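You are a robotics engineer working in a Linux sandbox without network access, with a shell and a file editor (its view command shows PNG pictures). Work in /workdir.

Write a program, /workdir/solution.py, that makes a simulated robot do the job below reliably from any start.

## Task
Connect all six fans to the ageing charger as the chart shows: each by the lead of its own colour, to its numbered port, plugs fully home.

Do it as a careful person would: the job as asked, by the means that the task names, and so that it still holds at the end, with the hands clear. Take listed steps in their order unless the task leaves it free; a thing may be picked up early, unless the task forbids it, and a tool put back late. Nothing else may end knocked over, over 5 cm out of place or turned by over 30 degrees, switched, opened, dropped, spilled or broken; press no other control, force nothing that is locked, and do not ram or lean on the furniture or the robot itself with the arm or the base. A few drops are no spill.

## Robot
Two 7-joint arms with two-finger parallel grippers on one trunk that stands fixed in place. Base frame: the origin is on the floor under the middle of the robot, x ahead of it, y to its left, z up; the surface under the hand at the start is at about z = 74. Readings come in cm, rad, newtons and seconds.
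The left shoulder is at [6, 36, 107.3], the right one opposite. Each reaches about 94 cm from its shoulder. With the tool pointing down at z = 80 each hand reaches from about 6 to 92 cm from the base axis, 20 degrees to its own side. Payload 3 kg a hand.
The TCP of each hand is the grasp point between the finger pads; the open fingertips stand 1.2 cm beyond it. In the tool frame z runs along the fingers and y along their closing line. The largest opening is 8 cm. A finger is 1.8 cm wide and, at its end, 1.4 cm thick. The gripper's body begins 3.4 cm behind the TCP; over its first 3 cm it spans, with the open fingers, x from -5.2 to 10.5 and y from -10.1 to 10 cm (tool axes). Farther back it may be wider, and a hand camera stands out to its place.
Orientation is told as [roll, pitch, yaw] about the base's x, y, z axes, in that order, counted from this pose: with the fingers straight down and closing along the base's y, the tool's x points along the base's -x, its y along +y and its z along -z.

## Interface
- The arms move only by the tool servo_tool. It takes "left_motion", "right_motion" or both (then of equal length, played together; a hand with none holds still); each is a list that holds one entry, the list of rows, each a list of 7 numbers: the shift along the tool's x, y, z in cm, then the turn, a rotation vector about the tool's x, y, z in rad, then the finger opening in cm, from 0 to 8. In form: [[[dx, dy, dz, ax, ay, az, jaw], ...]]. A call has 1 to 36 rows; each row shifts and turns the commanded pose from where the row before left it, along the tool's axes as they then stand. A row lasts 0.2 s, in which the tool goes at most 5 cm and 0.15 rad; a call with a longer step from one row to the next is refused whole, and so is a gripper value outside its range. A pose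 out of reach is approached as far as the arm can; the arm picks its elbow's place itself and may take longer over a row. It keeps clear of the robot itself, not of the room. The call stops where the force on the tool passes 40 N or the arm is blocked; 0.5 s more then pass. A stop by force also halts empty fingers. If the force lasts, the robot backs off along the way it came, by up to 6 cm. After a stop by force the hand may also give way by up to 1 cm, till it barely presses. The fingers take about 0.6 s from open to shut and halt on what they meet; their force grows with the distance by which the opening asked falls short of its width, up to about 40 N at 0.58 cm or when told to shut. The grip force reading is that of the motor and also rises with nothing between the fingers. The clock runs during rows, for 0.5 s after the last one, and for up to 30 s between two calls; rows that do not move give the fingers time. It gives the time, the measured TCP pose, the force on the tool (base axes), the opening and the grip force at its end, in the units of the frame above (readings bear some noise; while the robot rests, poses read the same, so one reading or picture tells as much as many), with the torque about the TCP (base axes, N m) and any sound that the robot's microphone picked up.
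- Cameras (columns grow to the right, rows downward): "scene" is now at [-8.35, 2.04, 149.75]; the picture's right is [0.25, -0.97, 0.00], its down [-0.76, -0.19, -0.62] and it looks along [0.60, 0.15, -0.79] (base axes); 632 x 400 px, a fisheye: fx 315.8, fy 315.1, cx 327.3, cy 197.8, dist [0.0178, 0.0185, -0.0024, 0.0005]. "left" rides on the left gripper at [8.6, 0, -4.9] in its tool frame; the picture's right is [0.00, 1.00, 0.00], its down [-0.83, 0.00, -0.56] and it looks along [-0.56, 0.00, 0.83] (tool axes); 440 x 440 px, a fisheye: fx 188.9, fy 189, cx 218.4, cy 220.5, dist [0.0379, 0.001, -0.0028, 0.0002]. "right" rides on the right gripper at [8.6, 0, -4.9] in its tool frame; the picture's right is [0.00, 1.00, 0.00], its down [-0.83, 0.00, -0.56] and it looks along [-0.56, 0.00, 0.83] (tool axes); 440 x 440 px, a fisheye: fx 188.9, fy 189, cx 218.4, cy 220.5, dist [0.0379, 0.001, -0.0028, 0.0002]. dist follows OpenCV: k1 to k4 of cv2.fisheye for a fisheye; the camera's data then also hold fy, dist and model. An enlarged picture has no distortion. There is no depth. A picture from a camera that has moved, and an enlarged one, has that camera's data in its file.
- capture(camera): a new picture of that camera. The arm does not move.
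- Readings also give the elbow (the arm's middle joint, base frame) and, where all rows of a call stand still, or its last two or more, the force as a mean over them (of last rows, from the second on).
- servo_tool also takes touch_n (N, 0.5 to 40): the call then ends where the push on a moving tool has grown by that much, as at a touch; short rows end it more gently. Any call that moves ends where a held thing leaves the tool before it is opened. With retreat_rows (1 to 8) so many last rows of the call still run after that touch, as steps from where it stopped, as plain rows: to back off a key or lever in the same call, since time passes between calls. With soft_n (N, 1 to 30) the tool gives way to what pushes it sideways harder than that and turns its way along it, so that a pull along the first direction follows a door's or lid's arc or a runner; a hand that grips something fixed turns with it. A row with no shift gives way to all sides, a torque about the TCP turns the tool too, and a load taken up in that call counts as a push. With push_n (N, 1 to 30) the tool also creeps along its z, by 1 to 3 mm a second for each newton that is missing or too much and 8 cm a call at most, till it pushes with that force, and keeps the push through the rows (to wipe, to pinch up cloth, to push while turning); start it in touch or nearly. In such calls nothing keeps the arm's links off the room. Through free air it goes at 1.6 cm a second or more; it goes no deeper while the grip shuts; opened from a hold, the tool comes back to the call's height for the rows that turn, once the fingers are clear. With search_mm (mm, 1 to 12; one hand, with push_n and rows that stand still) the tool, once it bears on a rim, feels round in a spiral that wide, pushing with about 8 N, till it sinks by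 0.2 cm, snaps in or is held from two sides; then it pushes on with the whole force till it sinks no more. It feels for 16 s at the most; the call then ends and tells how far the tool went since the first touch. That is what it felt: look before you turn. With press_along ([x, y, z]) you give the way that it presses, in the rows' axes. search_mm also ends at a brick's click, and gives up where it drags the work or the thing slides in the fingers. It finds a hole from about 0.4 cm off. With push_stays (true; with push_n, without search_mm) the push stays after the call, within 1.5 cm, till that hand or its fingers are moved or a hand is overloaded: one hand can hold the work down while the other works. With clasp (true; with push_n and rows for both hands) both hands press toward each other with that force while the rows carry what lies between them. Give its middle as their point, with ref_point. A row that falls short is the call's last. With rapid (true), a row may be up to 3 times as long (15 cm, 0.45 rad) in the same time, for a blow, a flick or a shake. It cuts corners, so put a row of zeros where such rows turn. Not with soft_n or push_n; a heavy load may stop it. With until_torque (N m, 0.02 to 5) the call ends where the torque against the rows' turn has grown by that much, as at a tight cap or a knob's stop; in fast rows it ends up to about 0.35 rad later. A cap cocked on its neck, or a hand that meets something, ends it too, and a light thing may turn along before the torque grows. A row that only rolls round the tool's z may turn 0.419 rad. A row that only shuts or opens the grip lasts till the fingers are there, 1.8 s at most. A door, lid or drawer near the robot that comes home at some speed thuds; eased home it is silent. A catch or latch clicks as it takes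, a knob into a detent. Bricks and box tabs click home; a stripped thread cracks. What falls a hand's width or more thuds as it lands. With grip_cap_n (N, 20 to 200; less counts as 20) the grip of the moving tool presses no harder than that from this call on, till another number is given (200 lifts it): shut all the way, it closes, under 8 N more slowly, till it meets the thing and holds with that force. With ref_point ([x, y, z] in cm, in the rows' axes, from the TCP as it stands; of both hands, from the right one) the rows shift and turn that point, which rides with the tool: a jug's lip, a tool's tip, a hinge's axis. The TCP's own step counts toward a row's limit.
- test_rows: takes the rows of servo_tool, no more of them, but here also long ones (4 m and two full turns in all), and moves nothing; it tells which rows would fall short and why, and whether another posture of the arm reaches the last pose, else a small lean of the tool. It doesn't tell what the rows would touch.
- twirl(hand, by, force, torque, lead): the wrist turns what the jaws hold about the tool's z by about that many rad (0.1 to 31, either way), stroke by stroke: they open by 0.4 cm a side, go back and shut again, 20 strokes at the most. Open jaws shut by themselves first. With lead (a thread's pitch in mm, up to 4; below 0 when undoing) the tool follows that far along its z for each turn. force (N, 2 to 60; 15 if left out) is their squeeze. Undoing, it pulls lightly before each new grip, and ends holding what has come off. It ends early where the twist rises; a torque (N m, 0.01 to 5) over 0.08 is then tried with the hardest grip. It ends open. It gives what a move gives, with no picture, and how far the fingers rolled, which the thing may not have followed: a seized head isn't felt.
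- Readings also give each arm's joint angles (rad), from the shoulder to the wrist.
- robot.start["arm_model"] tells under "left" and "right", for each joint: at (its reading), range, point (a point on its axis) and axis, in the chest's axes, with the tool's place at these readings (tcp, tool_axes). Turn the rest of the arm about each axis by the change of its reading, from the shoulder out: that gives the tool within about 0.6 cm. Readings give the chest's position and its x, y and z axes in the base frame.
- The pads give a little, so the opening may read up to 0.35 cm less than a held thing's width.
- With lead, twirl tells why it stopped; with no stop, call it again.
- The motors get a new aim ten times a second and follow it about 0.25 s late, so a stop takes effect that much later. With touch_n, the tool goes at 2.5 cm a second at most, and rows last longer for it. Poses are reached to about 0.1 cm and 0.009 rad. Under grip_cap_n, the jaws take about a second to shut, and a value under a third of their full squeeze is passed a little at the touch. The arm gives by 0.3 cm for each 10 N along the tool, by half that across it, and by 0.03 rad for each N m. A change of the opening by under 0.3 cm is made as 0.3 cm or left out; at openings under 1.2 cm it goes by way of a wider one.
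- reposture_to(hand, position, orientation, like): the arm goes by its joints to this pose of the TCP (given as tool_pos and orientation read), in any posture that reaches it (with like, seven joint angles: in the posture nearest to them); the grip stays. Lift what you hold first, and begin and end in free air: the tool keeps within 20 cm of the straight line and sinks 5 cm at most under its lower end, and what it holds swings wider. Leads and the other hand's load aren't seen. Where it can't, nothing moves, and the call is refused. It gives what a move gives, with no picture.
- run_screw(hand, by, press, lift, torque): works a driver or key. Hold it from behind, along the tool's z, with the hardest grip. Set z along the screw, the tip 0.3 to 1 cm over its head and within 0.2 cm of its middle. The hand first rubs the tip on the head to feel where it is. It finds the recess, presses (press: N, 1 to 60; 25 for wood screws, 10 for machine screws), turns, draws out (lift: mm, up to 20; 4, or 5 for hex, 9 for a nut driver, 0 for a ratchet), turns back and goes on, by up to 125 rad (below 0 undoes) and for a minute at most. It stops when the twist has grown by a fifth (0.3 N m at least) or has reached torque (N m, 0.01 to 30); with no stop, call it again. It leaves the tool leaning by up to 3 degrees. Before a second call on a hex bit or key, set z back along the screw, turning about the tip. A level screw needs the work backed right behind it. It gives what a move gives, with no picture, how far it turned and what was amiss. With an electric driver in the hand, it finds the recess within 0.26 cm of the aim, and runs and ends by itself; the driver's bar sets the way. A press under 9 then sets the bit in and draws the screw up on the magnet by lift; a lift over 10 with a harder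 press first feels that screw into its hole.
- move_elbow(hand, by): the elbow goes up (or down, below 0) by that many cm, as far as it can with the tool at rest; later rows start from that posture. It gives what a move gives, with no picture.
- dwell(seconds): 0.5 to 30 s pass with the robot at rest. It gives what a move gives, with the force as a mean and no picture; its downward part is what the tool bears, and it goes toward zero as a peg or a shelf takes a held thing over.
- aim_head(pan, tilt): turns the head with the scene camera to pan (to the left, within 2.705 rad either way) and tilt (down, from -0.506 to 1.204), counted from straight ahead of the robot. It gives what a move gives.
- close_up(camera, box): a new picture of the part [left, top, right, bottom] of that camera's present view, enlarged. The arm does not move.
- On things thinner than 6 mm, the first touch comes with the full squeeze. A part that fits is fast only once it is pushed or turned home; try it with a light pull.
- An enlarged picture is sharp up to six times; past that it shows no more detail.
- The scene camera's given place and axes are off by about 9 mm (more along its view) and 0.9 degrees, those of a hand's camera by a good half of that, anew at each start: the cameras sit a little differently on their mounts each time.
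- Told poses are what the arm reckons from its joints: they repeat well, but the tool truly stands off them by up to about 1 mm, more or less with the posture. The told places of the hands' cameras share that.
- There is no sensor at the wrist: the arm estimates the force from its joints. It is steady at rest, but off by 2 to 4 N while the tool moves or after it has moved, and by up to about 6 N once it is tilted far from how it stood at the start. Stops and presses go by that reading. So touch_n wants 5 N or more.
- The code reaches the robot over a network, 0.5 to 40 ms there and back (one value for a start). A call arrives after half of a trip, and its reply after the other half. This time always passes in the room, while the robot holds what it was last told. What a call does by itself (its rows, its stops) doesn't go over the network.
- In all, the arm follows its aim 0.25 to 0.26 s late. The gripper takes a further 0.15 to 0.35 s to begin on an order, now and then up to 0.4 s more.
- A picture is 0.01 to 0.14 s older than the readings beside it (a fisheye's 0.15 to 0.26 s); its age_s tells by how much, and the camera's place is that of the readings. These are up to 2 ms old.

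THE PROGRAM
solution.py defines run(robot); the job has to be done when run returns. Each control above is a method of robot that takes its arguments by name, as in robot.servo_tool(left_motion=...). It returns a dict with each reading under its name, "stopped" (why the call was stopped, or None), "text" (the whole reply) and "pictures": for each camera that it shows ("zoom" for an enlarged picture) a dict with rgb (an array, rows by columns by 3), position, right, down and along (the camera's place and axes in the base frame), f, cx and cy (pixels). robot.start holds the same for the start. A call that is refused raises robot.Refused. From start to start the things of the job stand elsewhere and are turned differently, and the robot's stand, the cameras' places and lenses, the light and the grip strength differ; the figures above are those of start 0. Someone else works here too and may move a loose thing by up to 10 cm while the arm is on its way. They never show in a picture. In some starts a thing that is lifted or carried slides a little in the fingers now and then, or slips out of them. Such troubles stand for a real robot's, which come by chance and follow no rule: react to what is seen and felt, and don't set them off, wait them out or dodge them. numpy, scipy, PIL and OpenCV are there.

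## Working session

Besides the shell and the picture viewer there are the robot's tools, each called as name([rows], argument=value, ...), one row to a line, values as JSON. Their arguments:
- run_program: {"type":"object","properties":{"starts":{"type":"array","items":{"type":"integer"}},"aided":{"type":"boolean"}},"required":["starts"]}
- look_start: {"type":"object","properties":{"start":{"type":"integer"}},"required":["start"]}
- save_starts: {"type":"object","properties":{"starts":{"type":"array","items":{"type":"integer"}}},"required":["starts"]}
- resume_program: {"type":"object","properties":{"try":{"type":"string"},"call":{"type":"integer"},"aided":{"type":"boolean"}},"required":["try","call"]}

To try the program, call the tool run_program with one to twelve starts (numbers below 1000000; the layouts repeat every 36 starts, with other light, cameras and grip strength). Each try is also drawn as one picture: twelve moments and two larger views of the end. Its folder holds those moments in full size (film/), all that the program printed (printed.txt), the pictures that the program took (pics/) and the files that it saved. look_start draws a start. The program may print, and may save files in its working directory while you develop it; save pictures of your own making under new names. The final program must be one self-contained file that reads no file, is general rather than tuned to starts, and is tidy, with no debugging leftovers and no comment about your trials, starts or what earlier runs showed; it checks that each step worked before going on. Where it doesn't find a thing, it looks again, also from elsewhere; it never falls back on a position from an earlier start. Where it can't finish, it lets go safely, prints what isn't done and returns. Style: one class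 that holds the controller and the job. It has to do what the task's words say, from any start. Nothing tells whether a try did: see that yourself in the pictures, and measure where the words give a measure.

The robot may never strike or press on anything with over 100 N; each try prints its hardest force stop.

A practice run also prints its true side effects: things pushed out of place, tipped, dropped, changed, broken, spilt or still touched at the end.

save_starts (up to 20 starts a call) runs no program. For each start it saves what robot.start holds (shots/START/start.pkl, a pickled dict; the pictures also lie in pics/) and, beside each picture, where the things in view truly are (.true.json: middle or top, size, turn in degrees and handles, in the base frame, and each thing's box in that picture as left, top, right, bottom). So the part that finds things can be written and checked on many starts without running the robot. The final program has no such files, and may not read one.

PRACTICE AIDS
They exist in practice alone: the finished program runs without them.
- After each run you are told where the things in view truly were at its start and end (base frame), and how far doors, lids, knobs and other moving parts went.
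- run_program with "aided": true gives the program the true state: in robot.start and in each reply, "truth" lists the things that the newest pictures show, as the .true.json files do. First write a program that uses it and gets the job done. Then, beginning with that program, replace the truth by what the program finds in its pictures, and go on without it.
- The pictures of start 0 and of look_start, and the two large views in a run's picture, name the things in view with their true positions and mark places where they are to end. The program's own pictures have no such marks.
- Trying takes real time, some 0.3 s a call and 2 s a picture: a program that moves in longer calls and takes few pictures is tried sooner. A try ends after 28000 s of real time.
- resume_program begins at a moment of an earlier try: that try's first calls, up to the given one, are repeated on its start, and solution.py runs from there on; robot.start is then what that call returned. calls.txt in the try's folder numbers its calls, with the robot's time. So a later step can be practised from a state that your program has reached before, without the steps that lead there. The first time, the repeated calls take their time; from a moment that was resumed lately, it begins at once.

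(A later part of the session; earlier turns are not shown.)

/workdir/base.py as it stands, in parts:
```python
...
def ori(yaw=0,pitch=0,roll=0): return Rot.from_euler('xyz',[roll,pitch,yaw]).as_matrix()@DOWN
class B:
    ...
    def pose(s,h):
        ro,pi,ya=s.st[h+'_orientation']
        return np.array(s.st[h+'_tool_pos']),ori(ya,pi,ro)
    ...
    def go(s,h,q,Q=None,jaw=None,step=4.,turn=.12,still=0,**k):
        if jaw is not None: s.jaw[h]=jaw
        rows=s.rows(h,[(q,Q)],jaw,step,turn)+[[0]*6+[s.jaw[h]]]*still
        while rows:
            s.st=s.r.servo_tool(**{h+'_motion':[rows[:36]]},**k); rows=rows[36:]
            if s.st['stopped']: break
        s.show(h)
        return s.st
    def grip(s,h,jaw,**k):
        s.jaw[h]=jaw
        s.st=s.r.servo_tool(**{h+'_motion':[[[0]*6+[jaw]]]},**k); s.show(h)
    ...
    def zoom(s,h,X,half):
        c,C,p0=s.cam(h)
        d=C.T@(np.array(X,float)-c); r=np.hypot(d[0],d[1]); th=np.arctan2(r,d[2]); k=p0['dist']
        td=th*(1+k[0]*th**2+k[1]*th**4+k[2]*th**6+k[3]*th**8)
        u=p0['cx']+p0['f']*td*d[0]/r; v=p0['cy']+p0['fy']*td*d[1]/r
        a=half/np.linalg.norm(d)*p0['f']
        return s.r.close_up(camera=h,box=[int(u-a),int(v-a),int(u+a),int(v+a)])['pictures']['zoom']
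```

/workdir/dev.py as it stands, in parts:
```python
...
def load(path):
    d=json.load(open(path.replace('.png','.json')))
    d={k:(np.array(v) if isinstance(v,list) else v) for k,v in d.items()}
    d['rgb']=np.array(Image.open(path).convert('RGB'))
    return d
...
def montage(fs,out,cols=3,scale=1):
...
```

View /workdir/tmp/m.png

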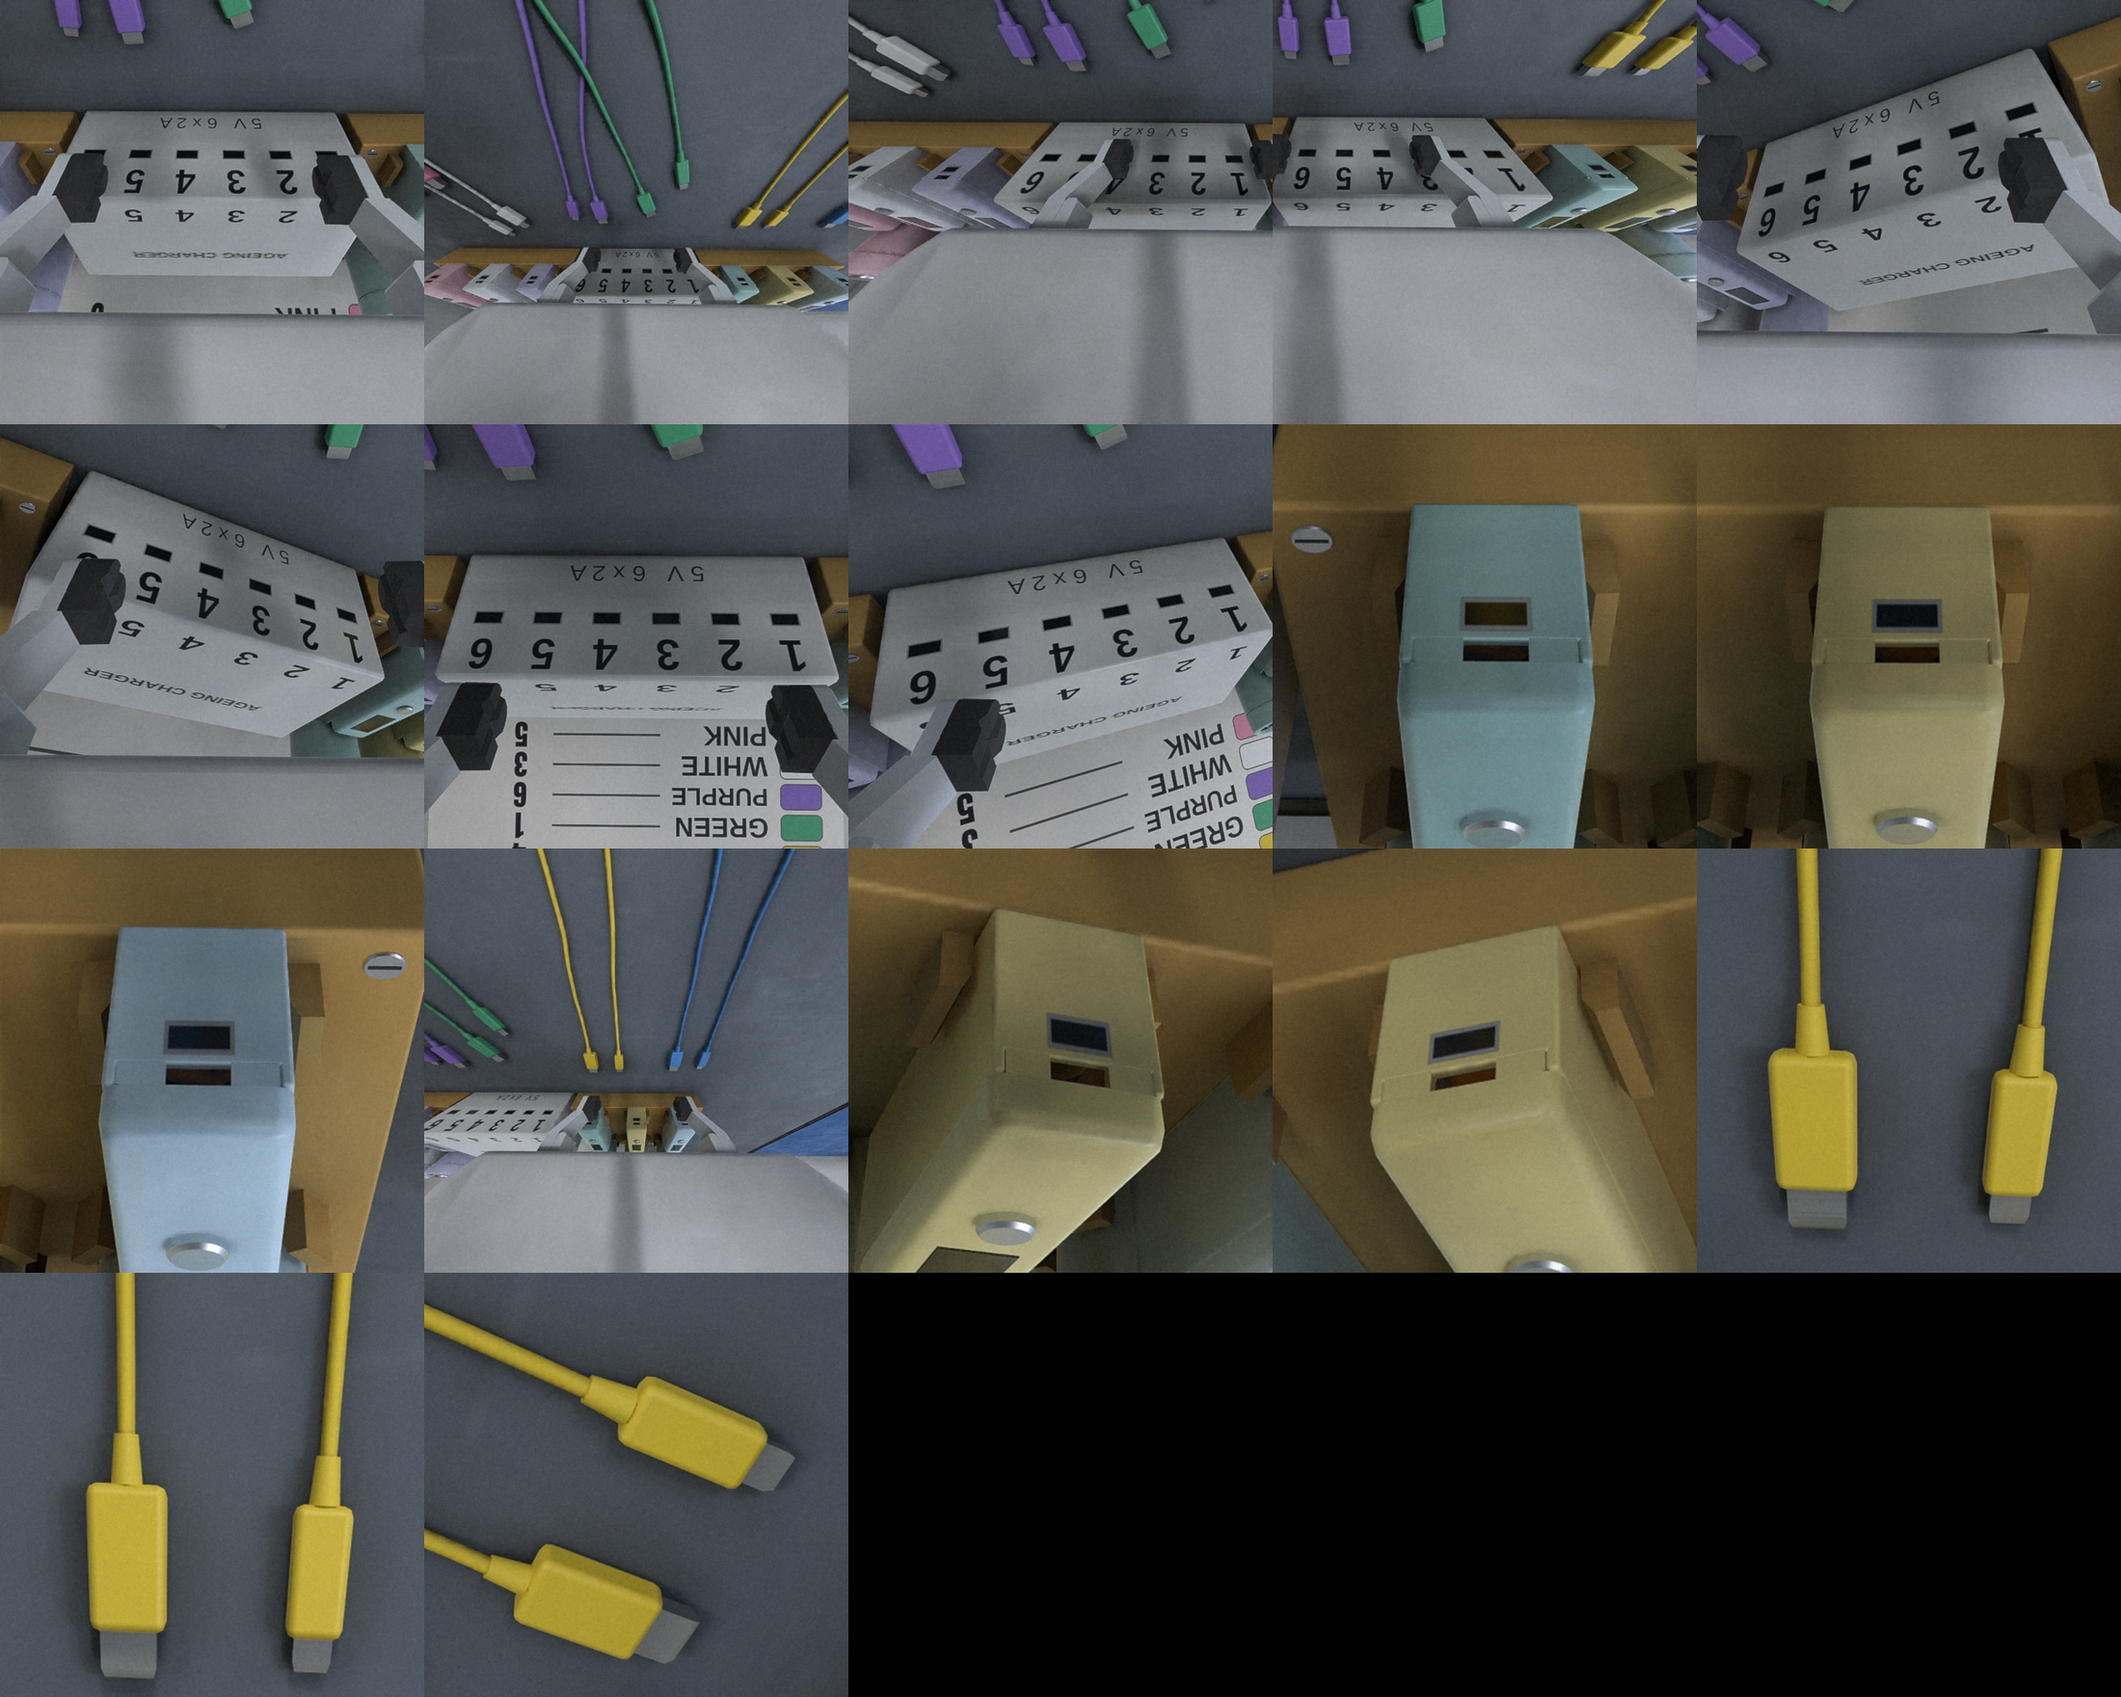

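```bash
cd /workdir; cat > ba0.py <<'EOF'
import pickle, numpy as np, cv2
from base import *
from scipy.optimize import least_squares
from scipy import ndimage as ndi
log=pickle.load(open('runs/005_start0/log.pkl','rb'))
def camof(p): return p['position'],np.array([p['right'],p['down'],p['along']]).T
def fix(p,x):
    c,C=camof(p); return c+C@x[:3],C@Rot.from_rotvec(x[3:6]).as_matrix()
def proj(p,x,X):
    c,C=fix(p,x); d=(X-c)@C
    return np.stack([p['cx']+p['f']*d[...,0]/d[...,2],p['cy']+p['f']*d[...,1]/d[...,2]],-1)
def blobs(p):
    g=p['rgb'].astype(float).max(2)
    bg=ndi.percentile_filter(g[::4,::4],80,15); bg=cv2.resize(bg,g.shape[::-1])
    m=g<0.45*bg
    lab,n=ndi.label(m); out=[]
    for i,sl in enumerate(ndi.find_objects(lab)):
        mm=lab==i+1
        a=mm.sum()
        if a<30: continue
        ys,xs=np.nonzero(mm); r=cv2.minAreaRect(np.c_[xs,ys].astype(np.float32))
        if a/((r[1][0]+1)*(r[1][1]+1))<.72: continue
        out.append((xs.mean(),ys.mean(),a))
    return np.array(out)
P=np.array([[69.2,4.2-3.07*i+.5,77.7] for i in range(6)]+[[69.2,y,78.2] for y in (11.9,19.1,26.3)])
x=np.zeros(6)
B_=[blobs(p) for st,p in log]
for it,tol in enumerate([1.0,.4,.15]):
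    obs=[]
    for k in [0,4,5,6,7,8,9,10,12,13]:
        p=log[k][1]; uv=proj(p,x,P)
        for j in range(9):
            if (k<8)!=(j<6): continue
            d=np.hypot(*(B_[k][:,:2]-uv[j]).T); 
            if j>=6:
                o=np.argsort(d)[:2]; i=o[np.argmin(B_[k][o,1])]
            else: i=d.argmin()
            if d[i]<tol*p['f']/15: obs.append((k,j,B_[k][i,:2]))
    def res(v):
        return np.concatenate([proj(log[k][1],v[:6],v[6:].reshape(-1,3)[j])-uv for k,j,uv in obs]+[v[:3]/5,(v[6:]-P.ravel())/10])
    s=least_squares(res,np.r_[x,P.ravel()],loss='soft_l1',f_scale=.5); x=s.x[:6];P=s.x[6:].reshape(-1,3)
print(x);print(P); print(np.diff(P[:,1]))
for (k,j,uv),r in zip(obs,s.fun[:2*len(obs)].reshape(-1,2)): print(k,j,uv,r)
np.save('tmp/x0.npy',x)
EOF
python3 ba0.py
```

```text
[-0.008 -0.626 -0.843 -0.003 -0.005 -0.005]
[[ 67.911   4.527  77.935]
 [ 67.919   1.525  77.945]
 [ 67.923  -1.486  77.935]
 [ 67.92   -4.489  77.946]
 [ 67.928  -7.504  77.943]
 [ 67.921 -10.508  77.949]
 [ 69.235  11.558  78.256]
 [ 67.948  18.541  78.939]
 [ 69.226  25.542  78.274]]
[-3.003 -3.011 -3.003 -3.015 -3.004 22.066  6.983  7.001]
0 1 [290.438 160.503] [-0.464 -0.492]
0 2 [241.65  159.745] [-0.08  -0.216]
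0 3 [193.744 159.547] [-0.352 -0.264]
0 4 [145.369 159.47 ] [-0.265 -0.536]
4 0 [335.775 115.427] [-0.031  0.286]
4 1 [275.11 134.61] [0.113 0.277]
4 2 [219.922 151.931] [-0.08  0.12]
4 3 [169.22  167.985] [0.056 0.024]
4 4 [122.811 182.654] [-0.085 -0.072]
4 5 [ 79.892 196.253] [-0.087 -0.275]
5 0 [359.093 197.994] [ 0.007 -0.155]
5 1 [315.933 183.733] [0.143 0.155]
5 2 [269.459 168.28 ] [-0.075  0.1  ]
5 3 [218.803 151.63 ] [0.067 0.273]
5 4 [163.583 133.358] [-0.077  0.351]
5 5 [103.216 113.441] [-0.001  0.402]
6 0 [373.729 202.01 ] [ 0.125 -0.229]
6 1 [312.109 201.898] [-0.011 -0.389]
6 2 [250.14  201.027] [ 0.212 -0.186]
6 3 [189.048 200.897] [-0.082 -0.36 ]
6 4 [127.342 200.263] [ 0.187 -0.23 ]
6 5 [ 66.549 199.99 ] [-0.155 -0.414]
7 0 [386.083 172.551] [0.045 0.109]
7 1 [333.348 182.835] [0.181 0.232]
7 2 [276.765 193.773] [0.028 0.145]
7 3 [215.762 205.669] [0.194 0.212]
7 4 [149.857 218.432] [0.082 0.263]
7 5 [ 78.519 232.325] [0.08  0.208]
8 6 [231.234 196.13 ] [ 0. -0.]
9 7 [217.876 198.091] [ 0.189 -0.547]
10 8 [206.562 195.599] [ 0. -0.]
12 7 [238.346 192.815] [-0.105  0.262]
13 7 [198.462 200.577] [-0.092  0.148]
```

```bash
cd /workdir; for o in 0.0 0.5 1.0; do sed "s/out.append((xs.mean(),ys.mean(),a))/out.append((xs.mean()+$o,ys.mean()+$o,a))/" ba0.py > tmp/ba1.py; echo "print('rms',np.sqrt(np.mean(s.fun[:2*len(obs)]**2)))" >> tmp/ba1.py; PYTHONPATH=. python3 tmp/ba1.py | (head -10; tail -1) ; PYTHONPATH=. python3 tmp/ba1.py | tail -1; done; python3 -c "
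import pickle,numpy as np
from base import *
log=pickle.load(open('runs/005_start0/log.pkl','rb'))
for st,p in log:
    ro,pi,ya=st['left_orientation'];R=ori(ya,pi,ro)
    C=np.array([p['right'],p['down'],p['along']]).T
    print(R.T@(p['position']-st['left_tool_pos']),Rot.from_matrix(R.T@C).as_rotvec()*1000,p['age_s'])
"
```

```text
[ 8.64 -0.01 -4.92] [-467.2   -466.949 1518.636] 0.19
[ 8.65 -0.01 -4.87] [-466.997 -467.347 1518.453] 0.207
[ 8.62 -0.01 -4.88] [-466.704 -466.681 1518.832] 0.187
[ 8.62 -0.02 -4.87] [-467.265 -467.067 1518.356] 0.188
[ 8.615 -0.057 -4.858] [-465.227 -467.817 1518.033] 0.213
[ 8.62   0.014 -4.884] [-465.831 -466.122 1519.336] 0.207
[ 8.631 -0.059 -4.866] [-468.245 -465.746 1518.903] 0.199
[ 8.68  -0.04  -4.877] [-466.964 -465.959 1518.694] 0.213
[ 8.635 -0.02  -4.897] [-467.875 -466.197 1518.626] 0.194
[ 8.646 -0.023 -4.893] [-466.822 -465.509 1518.165] 0.207
[ 8.65  -0.026 -4.893] [-467.08  -465.997 1517.83 ] 0.198
[ 8.605 -0.017 -4.887] [-467.129 -466.732 1518.724] 0.188
[ 8.637 -0.053 -4.897] [-467.341 -465.357 1518.605] 0.212
[ 8.639 -0.047 -4.874] [-467.822 -466.116 1518.519] 0.194
[ 8.62  -0.027 -4.863] [-467.427 -467.282 1518.128] 0.208
[ 8.626 -0.027 -4.898] [-465.635 -466.666 1518.71 ] 0.189
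[ 8.581 -0.015 -4.887] [-466.027 -467.513 1518.514] 0.183Traceback (most recent call last):
  File "/workdir/tmp/ba1.py", line 1, in <module>
    import pickle, numpy as np, cv2
ModuleNotFoundError: No module named 'cv2'
Traceback (most recent call last):
  File "/workdir/tmp/ba1.py", line 1, in <module>
    import pickle, numpy as np, cv2
ModuleNotFoundError: No module named 'cv2'
Traceback (most recent call last):
  File "/workdir/tmp/ba1.py", line 1, in <module>
    import pickle, numpy as np, cv2
ModuleNotFoundError: No module named 'cv2'
Traceback (most recent call last):
  File "/workdir/tmp/ba1.py", line 1, in <module>
    import pickle, numpy as np, cv2
ModuleNotFoundError: No module named 'cv2'
Traceback (most recent call last):
  File "/workdir/tmp/ba1.py", line 1, in <module>
    import pickle, numpy as np, cv2
ModuleNotFoundError: No module named 'cv2'
Traceback (most recent call last):
  File "/workdir/tmp/ba1.py", line 1, in <module>
    import pickle, numpy as np, cv2
ModuleNotFoundError: No module named 'cv2'
```

```bash
cd /workdir; echo $PYTHONPATH; export PYTHONPATH=$PYTHONPATH:/workdir; for o in 0.0 0.5 1.0; do sed "s/out.append((xs.mean(),ys.mean(),a))/out.append((xs.mean()+$o,ys.mean()+$o,a))/" ba0.py > tmp/ba1.py; echo "print('rms',np.sqrt(np.mean(s.fun[:2*len(obs)]**2)))" >> tmp/ba1.py; python3 tmp/ba1.py > tmp/o; head -3 tmp/o; tail -1 tmp/o; done
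cat > tmp/patch.txt <<'EOF'
Cm=Rot.from_rotvec(np.array([-467,-466.6,1518.6])/1000).as_matrix()
for st,p in log:
    ro,pi,ya=st['left_orientation'];R=ori(ya,pi,ro)
    p['position']=st['left_tool_pos']+R@np.array([8.63,-.025,-4.885]); p['right'],p['down'],p['along']=(R@Cm).T
EOF
sed '/^log=pickle/r tmp/patch.txt' ba0.py > tmp/ba1.py;  echo "print('rms',np.sqrt(np.mean(s.fun[:2*len(obs)]**2)))" >> tmp/ba1.py; python3 tmp/ba1.py > tmp/o; head -10 tmp/o; tail -1 tmp/o;
```

```text
[-0.008 -0.626 -0.843 -0.003 -0.005 -0.005]
[[ 67.911   4.527  77.935]
 [ 67.919   1.525  77.945]
rms 0.22369359242725476
[-0.002 -0.648 -0.832 -0.003 -0.007 -0.005]
[[ 67.909   4.524  77.936]
 [ 67.917   1.526  77.946]
rms 0.2477490133736892
[ 0.002 -0.669 -0.82  -0.003 -0.008 -0.005]
[[ 67.907   4.52   77.939]
 [ 67.915   1.527  77.948]
rms 0.2767744150222938
[ 0.073 -0.663 -0.932 -0.001 -0.011 -0.004]
[[ 68.054   4.601  77.832]
 [ 68.034   1.555  77.85 ]
 [ 68.024  -1.489  77.852]
 [ 68.007  -4.524  77.874]
 [ 68.003  -7.573  77.879]
 [ 67.993 -10.61   77.897]
 [ 69.219  11.536  78.231]
 [ 67.898  18.544  78.95 ]
 [ 69.218  25.519  78.268]]
rms 0.3010358606919146
```

```bash
cd /workdir; cat > tmp/rect.py <<'EOF'
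import pickle, numpy as np, cv2
from base import *
from dev import montage
log=pickle.load(open('runs/005_start0/log.pkl','rb'))
x=np.load('tmp/x0.npy')
def camof(p): return p['position'],np.array([p['right'],p['down'],p['along']]).T
def fix(p,x):
    c,C=camof(p); return c+C@x[:3],C@Rot.from_rotvec(x[3:6]).as_matrix()
def proj(p,x,X):
    c,C=fix(p,x); d=(X-c)@C
    return np.stack([p['cx']+p['f']*d[...,0]/d[...,2],p['cy']+p['f']*d[...,1]/d[...,2]],-1)
def rect(p,o,a,b,w,h,s):
    u,v=np.meshgrid(np.arange(int(w*s))/s,np.arange(int(h*s))/s)
    X=np.array(o)+u[...,None]*np.array(a)+v[...,None]*np.array(b)
    m=proj(p,x,X).astype(np.float32)
    im=cv2.remap(p['rgb'],m[...,0],m[...,1],cv2.INTER_CUBIC)
    im=np.clip(im*1.4,0,255).astype(np.uint8)
    for i in range(int(w)+1): im[::4,min(int(i*s),im.shape[1]-1)]=(255,0,0)
    for i in range(int(h)+1): im[min(int(i*s),im.shape[0]-1),::4]=(255,0,0)
    return im
if __name__=='__main__':
    ims=[rect(log[k][1],[64,17,74.4],[0,-1,0],[-1,0,0],7,7,100) for k in (15,14,16)]
    ims+=[rect(log[k][1],[67.93,20.5,81],[0,-1,0],[0,0,-1],4,4,175) for k in (9,12)]
    ims+=[rect(log[6][1],[67.93,2,81],[0,-1,0],[0,0,-1],7,7,100)]
    montage(ims,'tmp/m.png')
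EOF
python3 tmp/rect.py
```

```text
(no output)
```

View /workdir/tmp/m.png

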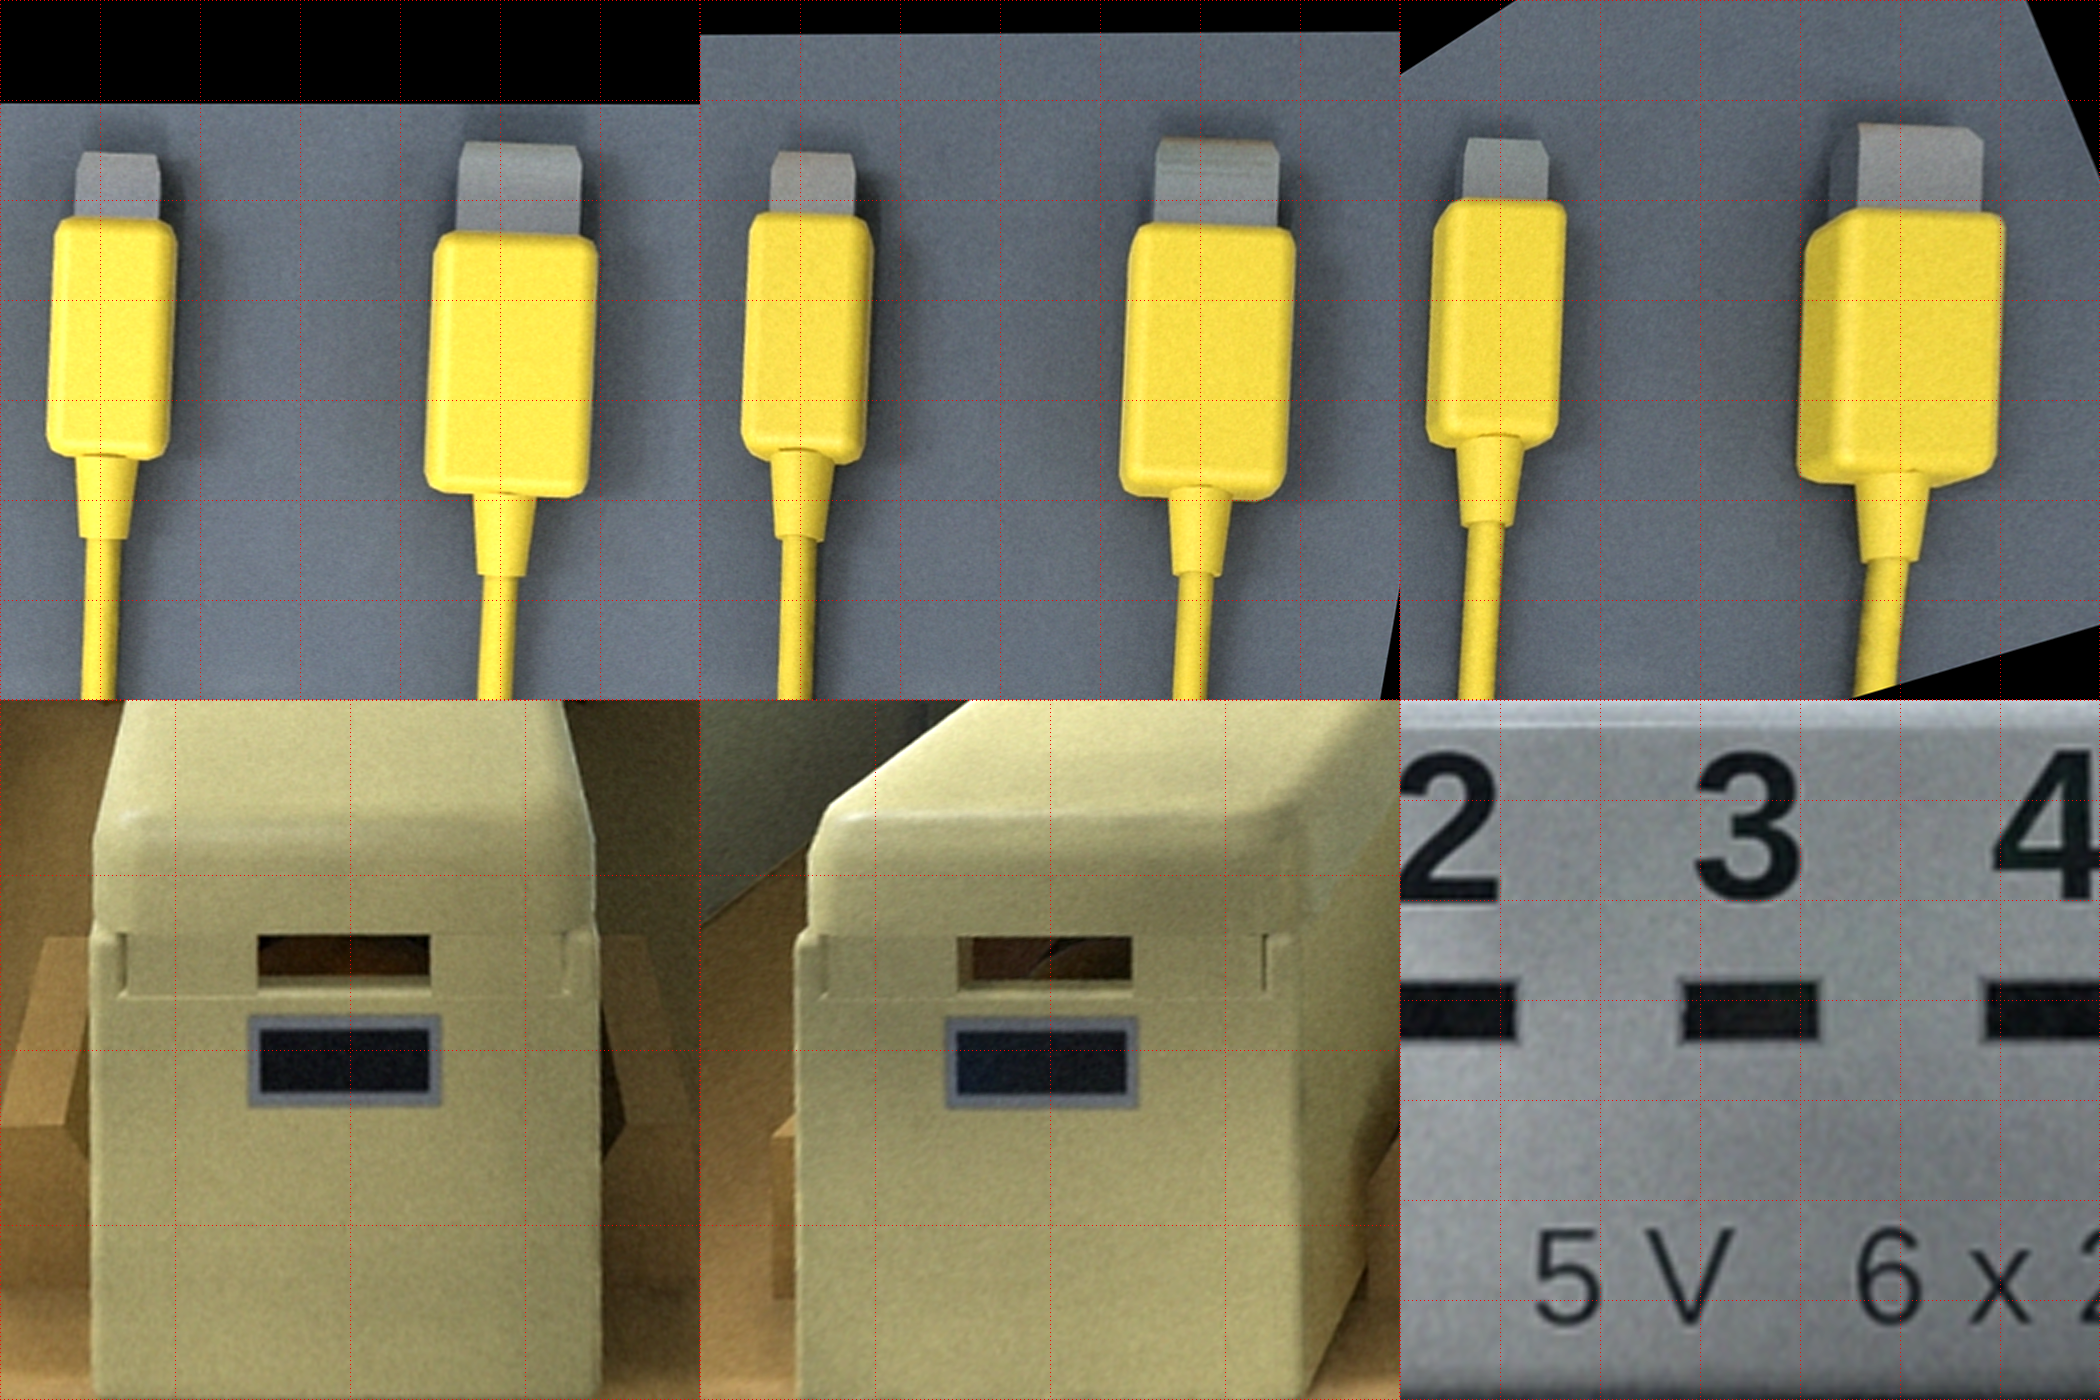

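```bash
cd /workdir; cat >> base.py <<'EOF'
    def truth(s,name):
        t=s.r.capture(camera='scene')['truth']
        t=t['things'] if isinstance(t,dict) else t
        for o in t:
            if name in o['name']: print('   T',o['name'],o['centre'],o.get('yaw'),o.get('tilt'),o.get('foot_top_z'))
        return {o['name']:o for o in t}
    def held(s,h,half=2.2):
        p,R=s.pose(h)
        return s.zoom(h,p+R@np.array([-.5,0,.9]),half)
EOF
cat > body.py <<'EOF'
import pickle
def run(robot):
    b=B(robot)
    log=[]
    b.go('right',[50,-45,105],ori())
    h='left'
    yaw=np.radians(-2)
    b.go(h,[60.45,15.97,78],ori(yaw),jaw=2.6)
    b.go(h,[60.45,15.97,75.6],ori(yaw),still=2)
    b.held(h)
    b.go(h,[60.45,15.97,74.9],ori(yaw),step=.1,touch_n=5)
    p,R=b.pose(h)
    b.go(h,p+[0,0,.15],ori(yaw),still=2)
    b.grip(h,0)
    print(b.st['text'])
    b.held(h); b.truth('yellow')
    b.go(h,[60.45,17,80],ori(),still=2)
    b.held(h); b.truth('yellow')
    b.go(h,[64.5,18.54,79.85],ori(),still=3)
    b.held(h); b.truth('yellow')
    b.go(h,[65.5,18.54,79.85],ori(),still=3)
    b.held(h); b.truth('yellow')
    robot.capture(camera='left')
EOF
cat base.py body.py > solution.py
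```

```text
(no output)
```

run_program(starts=[0], aided=true)

```text
start 0: the program ran to its end; ended at 14 s after 19 calls; force stops 0; side effects: ageing yellow lead c is still touched; picture: runs/006_start0/film.png
truly, at the start (base frame, cm): blue charge lead middle [46.4, 25.7, 74.2]; blue wide plug middle [60.2, 24.0, 74.4], turned -89.0 degrees; blue narrow plug middle [60.1, 28.0, 74.4], turned -89.0 degrees; yellow charge lead middle [46.9, 14.4, 74.2]; yellow wide plug middle [60.6, 11.9, 74.4], turned -92.0 degrees; yellow narrow plug middle [60.7, 15.9, 74.4], turned -92.0 degrees; green charge lead middle [44.9, -6.9, 74.3]; green wide plug middle [58.5, -1.9, 74.4], turned -66.0 degrees; green narrow plug middle [54.9, 1.6, 74.4], turned -70.0 degrees; purple charge lead middle [45.9, -8.0, 74.3]; purple wide plug middle [59.6, -7.9, 74.4], turned -85.0 degrees; purple narrow plug middle [59.4, -11.3, 74.4], turned -97.0 degrees; white charge lead middle [49.9, -28.9, 74.2]; white wide plug middle [60.7, -20.1, 74.4], turned -57.0 degrees; white narrow plug middle [62.8, -23.5, 74.4], turned -57.0 degrees; pink charge lead middle [42.7, -33.2, 74.4]
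truly, at the end (base frame, cm): blue charge lead middle [46.4, 25.7, 74.2]; blue wide plug middle [60.2, 24.0, 74.4], turned -89.0 degrees; blue narrow plug middle [60.1, 28.0, 74.4], turned -89.0 degrees; yellow charge lead middle [50.0, 17.2, 75.2]; yellow wide plug middle [60.6, 11.9, 74.4], turned -92.0 degrees; yellow narrow plug middle [65.7, 18.6, 78.8], turned -90.0 degrees; green charge lead middle [44.9, -6.9, 74.3]; green wide plug middle [58.5, -1.9, 74.4], turned -66.0 degrees; green narrow plug middle [54.9, 1.6, 74.4], turned -70.0 degrees; purple charge lead middle [45.9, -8.0, 74.3]; purple wide plug middle [59.6, -7.9, 74.4], turned -85.0 degrees; purple narrow plug middle [59.4, -11.3, 74.4], turned -97.0 degrees; white charge lead middle [49.9, -28.9, 74.2]; white wide plug middle [60.7, -20.1, 74.4], turned -57.0 degrees; white narrow plug middle [62.8, -23.5, 74.4], turned -57.0 degrees; pink charge lead middle [42.7, -33.2, 74.4]
, -0.002, -0.042] F [-0.7, 0.7, 0.7] M [-0.04, -0.1, 0.02] w 2.6 0.1 None
7.3 left [60.45, 15.99, 75.24] [0.0, 0.0, -0.033] F [0.1, -0.5, 1.5] M [0.04, -0.05, 0.05] w 2.6 0.1 stopped in row 8 (left hand): the force on the tool changed by as much as was asked; the commanded pose now lies on the row's line, as far along as the tool got
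8.4 left [60.48, 16.02, 75.4] [0.0, 0.0, -0.031] F [-0.7, -0.5, 1.1] M [0.02, -0.13, -0.06] w 2.6 0.0 None
9.6 left [60.48, 16.02, 75.41] [0.0, -0.002, -0.031] F [-0.2, -0.6, 1.3] M [0.01, -0.09, -0.13] w 1.07 39.8 None
t: 9.6
left_tool_pos: [60.48, 16.02, 75.41]
left_orientation: [0.0, -0.002, -0.031]
left_ft_force: [-0.2, -0.6, 1.3]
left_mean force: [-0.51, -0.55, 1.29]
left_moment: [0.01, -0.09, -0.13]
left_grip_width: 1.07
left_grip_force: 39.8
left_joint angles: [0.29, 0.649, 0.056, 2.061, -0.082, 0.433, 0.377]
left_elbow: [30.52, 28.2, 127.52]
right_tool_pos: [50.05, -44.9, 105.04]
right_orientation: [0.0, 0.001, 0.0]
right_ft_force: [1.0, 1.2, 2.9]
right_mean force: [1.1, 1.18, 2.84]
right_moment: [-0.16, 0.1, 0.01]
right_grip_width: 8.0
right_grip_force: 0.1
right_joint angles: [-0.084, -0.271, -0.112, 2.421, -0.037, 0.991, -0.171]
right_elbow: [5.39, -36.89, 139.9]
left joints allow a turn about the tool's z of: [4.712, -2.443]
chest position: [-0.01, 0.0, 107.3]
chest axes: [[1.0, 0.0, 0.0], [0.0, 1.0, 0.0], [0.0, 0.0, 1.0]]
head pan, tilt: [0.248, 0.908]
   T yellow charge lead [46.9, 14.5, 74.2] None None None
   T yellow wide plug [60.6, 11.9, 74.4] -92.0 90 [74.0, 74.8]
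   T yellow narrow plug [60.7, 16.0, 74.4] -92.0 90 [74.0, 74.7]
10.9 left [60.47, 16.98, 80.02] [-0.001, 0.0, -0.002] F [-2.6, 0.2, 0.3] M [0.02, -0.28, 0.04] w 1.07 40.2 None
   T yellow charge lead [47.1, 14.6, 75.2] None None None
   T yellow wide plug [60.6, 11.9, 74.4] -92.0 90 [74.0, 74.8]
   T yellow narrow plug [60.7, 17.0, 79.0] -90.0 90 [78.6, 79.3]
12.4 left [64.48, 18.55, 79.81] [-0.001, 0.0, -0.002] F [-0.4, -0.8, 0.9] M [0.02, -0.04, 0.01] w 1.07 39.7 None
   T yellow charge lead [49.4, 16.9, 75.2] None None None
   T yellow wide plug [60.6, 11.9, 74.4] -92.0 90 [74.0, 74.8]
   T yellow narrow plug [64.7, 18.5, 78.8] -90.0 90 [78.4, 79.1]
13.8 left [65.46, 18.58, 79.83] [-0.001, 0.0, -0.002] F [-1.7, -0.9, -0.6] M [0.13, 0.04, 0.02] w 1.07 40.1 None
   T yellow charge lead [50.0, 17.2, 75.2] None None None
   T yellow wide plug [60.6, 11.9, 74.4] -92.0 90 [74.0, 74.9]
   T yellow narrow plug [65.7, 18.6, 78.8] -90.0 90 [78.4, 79.2]
```

```bash
cd /workdir; cat > show.py <<'EOF'
import sys,glob
from dev import *
d=sys.argv[1] if sys.argv[1]!='last' else sorted(glob.glob('runs/*'))[-1]
pat=sys.argv[2]; cols=int(sys.argv[3]); sc=float(sys.argv[4])
fs=sorted(glob.glob(d+'/pics/*'+pat+'.png'))
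if len(sys.argv)>5: fs=eval('fs['+sys.argv[5]+']')
print(d,[f.split('/')[-1][:-4] for f in fs])
montage(fs,'tmp/m.png',cols=cols,scale=sc)
EOF
python3 show.py last zoom 3 1.4; head -40 $(ls -d runs/* | tail -1)/printed.txt
```

```text
runs/006_start0 ['005_zoom', '009_zoom', '012_zoom', '015_zoom', '018_zoom']
2.1 right [50.06, -44.89, 105.04] [0.0, 0.001, 0.0] F [0.4, 1.2, 2.7] M [-0.18, -0.12, -0.12] w 8.0 0.1 None
4.2 left [60.45, 15.88, 77.95] [0.002, 0.003, -0.033] F [-2.4, -0.3, -0.3] M [0.02, -0.19, -0.12] w 2.6 0.2 None
5.3 left [60.48, 16.04, 75.66] [0.0, -0.002, -0.042] F [-0.7, 0.7, 0.7] M [-0.04, -0.1, 0.02] w 2.6 0.1 None
7.3 left [60.45, 15.99, 75.24] [0.0, 0.0, -0.033] F [0.1, -0.5, 1.5] M [0.04, -0.05, 0.05] w 2.6 0.1 stopped in row 8 (left hand): the force on the tool changed by as much as was asked; the commanded pose now lies on the row's line, as far along as the tool got
8.4 left [60.48, 16.02, 75.4] [0.0, 0.0, -0.031] F [-0.7, -0.5, 1.1] M [0.02, -0.13, -0.06] w 2.6 0.0 None
9.6 left [60.48, 16.02, 75.41] [0.0, -0.002, -0.031] F [-0.2, -0.6, 1.3] M [0.01, -0.09, -0.13] w 1.07 39.8 None
t: 9.6
left_tool_pos: [60.48, 16.02, 75.41]
left_orientation: [0.0, -0.002, -0.031]
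left_ft_force: [-0.2, -0.6, 1.3]
left_mean force: [-0.51, -0.55, 1.29]
left_moment: [0.01, -0.09, -0.13]
left_grip_width: 1.07
left_grip_force: 39.8
left_joint angles: [0.29, 0.649, 0.056, 2.061, -0.082, 0.433, 0.377]
left_elbow: [30.52, 28.2, 127.52]
right_tool_pos: [50.05, -44.9, 105.04]
right_orientation: [0.0, 0.001, 0.0]
right_ft_force: [1.0, 1.2, 2.9]
right_mean force: [1.1, 1.18, 2.84]
right_moment: [-0.16, 0.1, 0.01]
right_grip_width: 8.0
right_grip_force: 0.1
right_joint angles: [-0.084, -0.271, -0.112, 2.421, -0.037, 0.991, -0.171]
right_elbow: [5.39, -36.89, 139.9]
left joints allow a turn about the tool's z of: [4.712, -2.443]
chest position: [-0.01, 0.0, 107.3]
chest axes: [[1.0, 0.0, 0.0], [0.0, 1.0, 0.0], [0.0, 0.0, 1.0]]
head pan, tilt: [0.248, 0.908]
   T yellow charge lead [46.9, 14.5, 74.2] None None None
   T yellow wide plug [60.6, 11.9, 74.4] -92.0 90 [74.0, 74.8]
   T yellow narrow plug [60.7, 16.0, 74.4] -92.0 90 [74.0, 74.7]
10.9 left [60.47, 16.98, 80.02] [-0.001, 0.0, -0.002] F [-2.6, 0.2, 0.3] M [0.02, -0.28, 0.04] w 1.07 40.2 None
   T yellow charge lead [47.1, 14.6, 75.2] None None None
   T yellow wide plug [60.6, 11.9, 74.4] -92.0 90 [74.0, 74.8]
   T yellow narrow plug [60.7, 17.0, 79.0] -90.0 90 [78.6, 79.3]
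12.4 left [64.48, 18.55, 79.81] [-0.001, 0.0, -0.002] F [-0.4, -0.8, 0.9] M [0.02, -0.04, 0.01] w 1.07 39.7 None
   T yellow charge lead [49.4, 16.9, 75.2] None None None
   T yellow wide plug [60.6, 11.9, 74.4] -92.0 90 [74.0, 74.8]
   T yellow narrow plug [64.7, 18.5, 78.8] -90.0 90 [78.4, 79.1]
```

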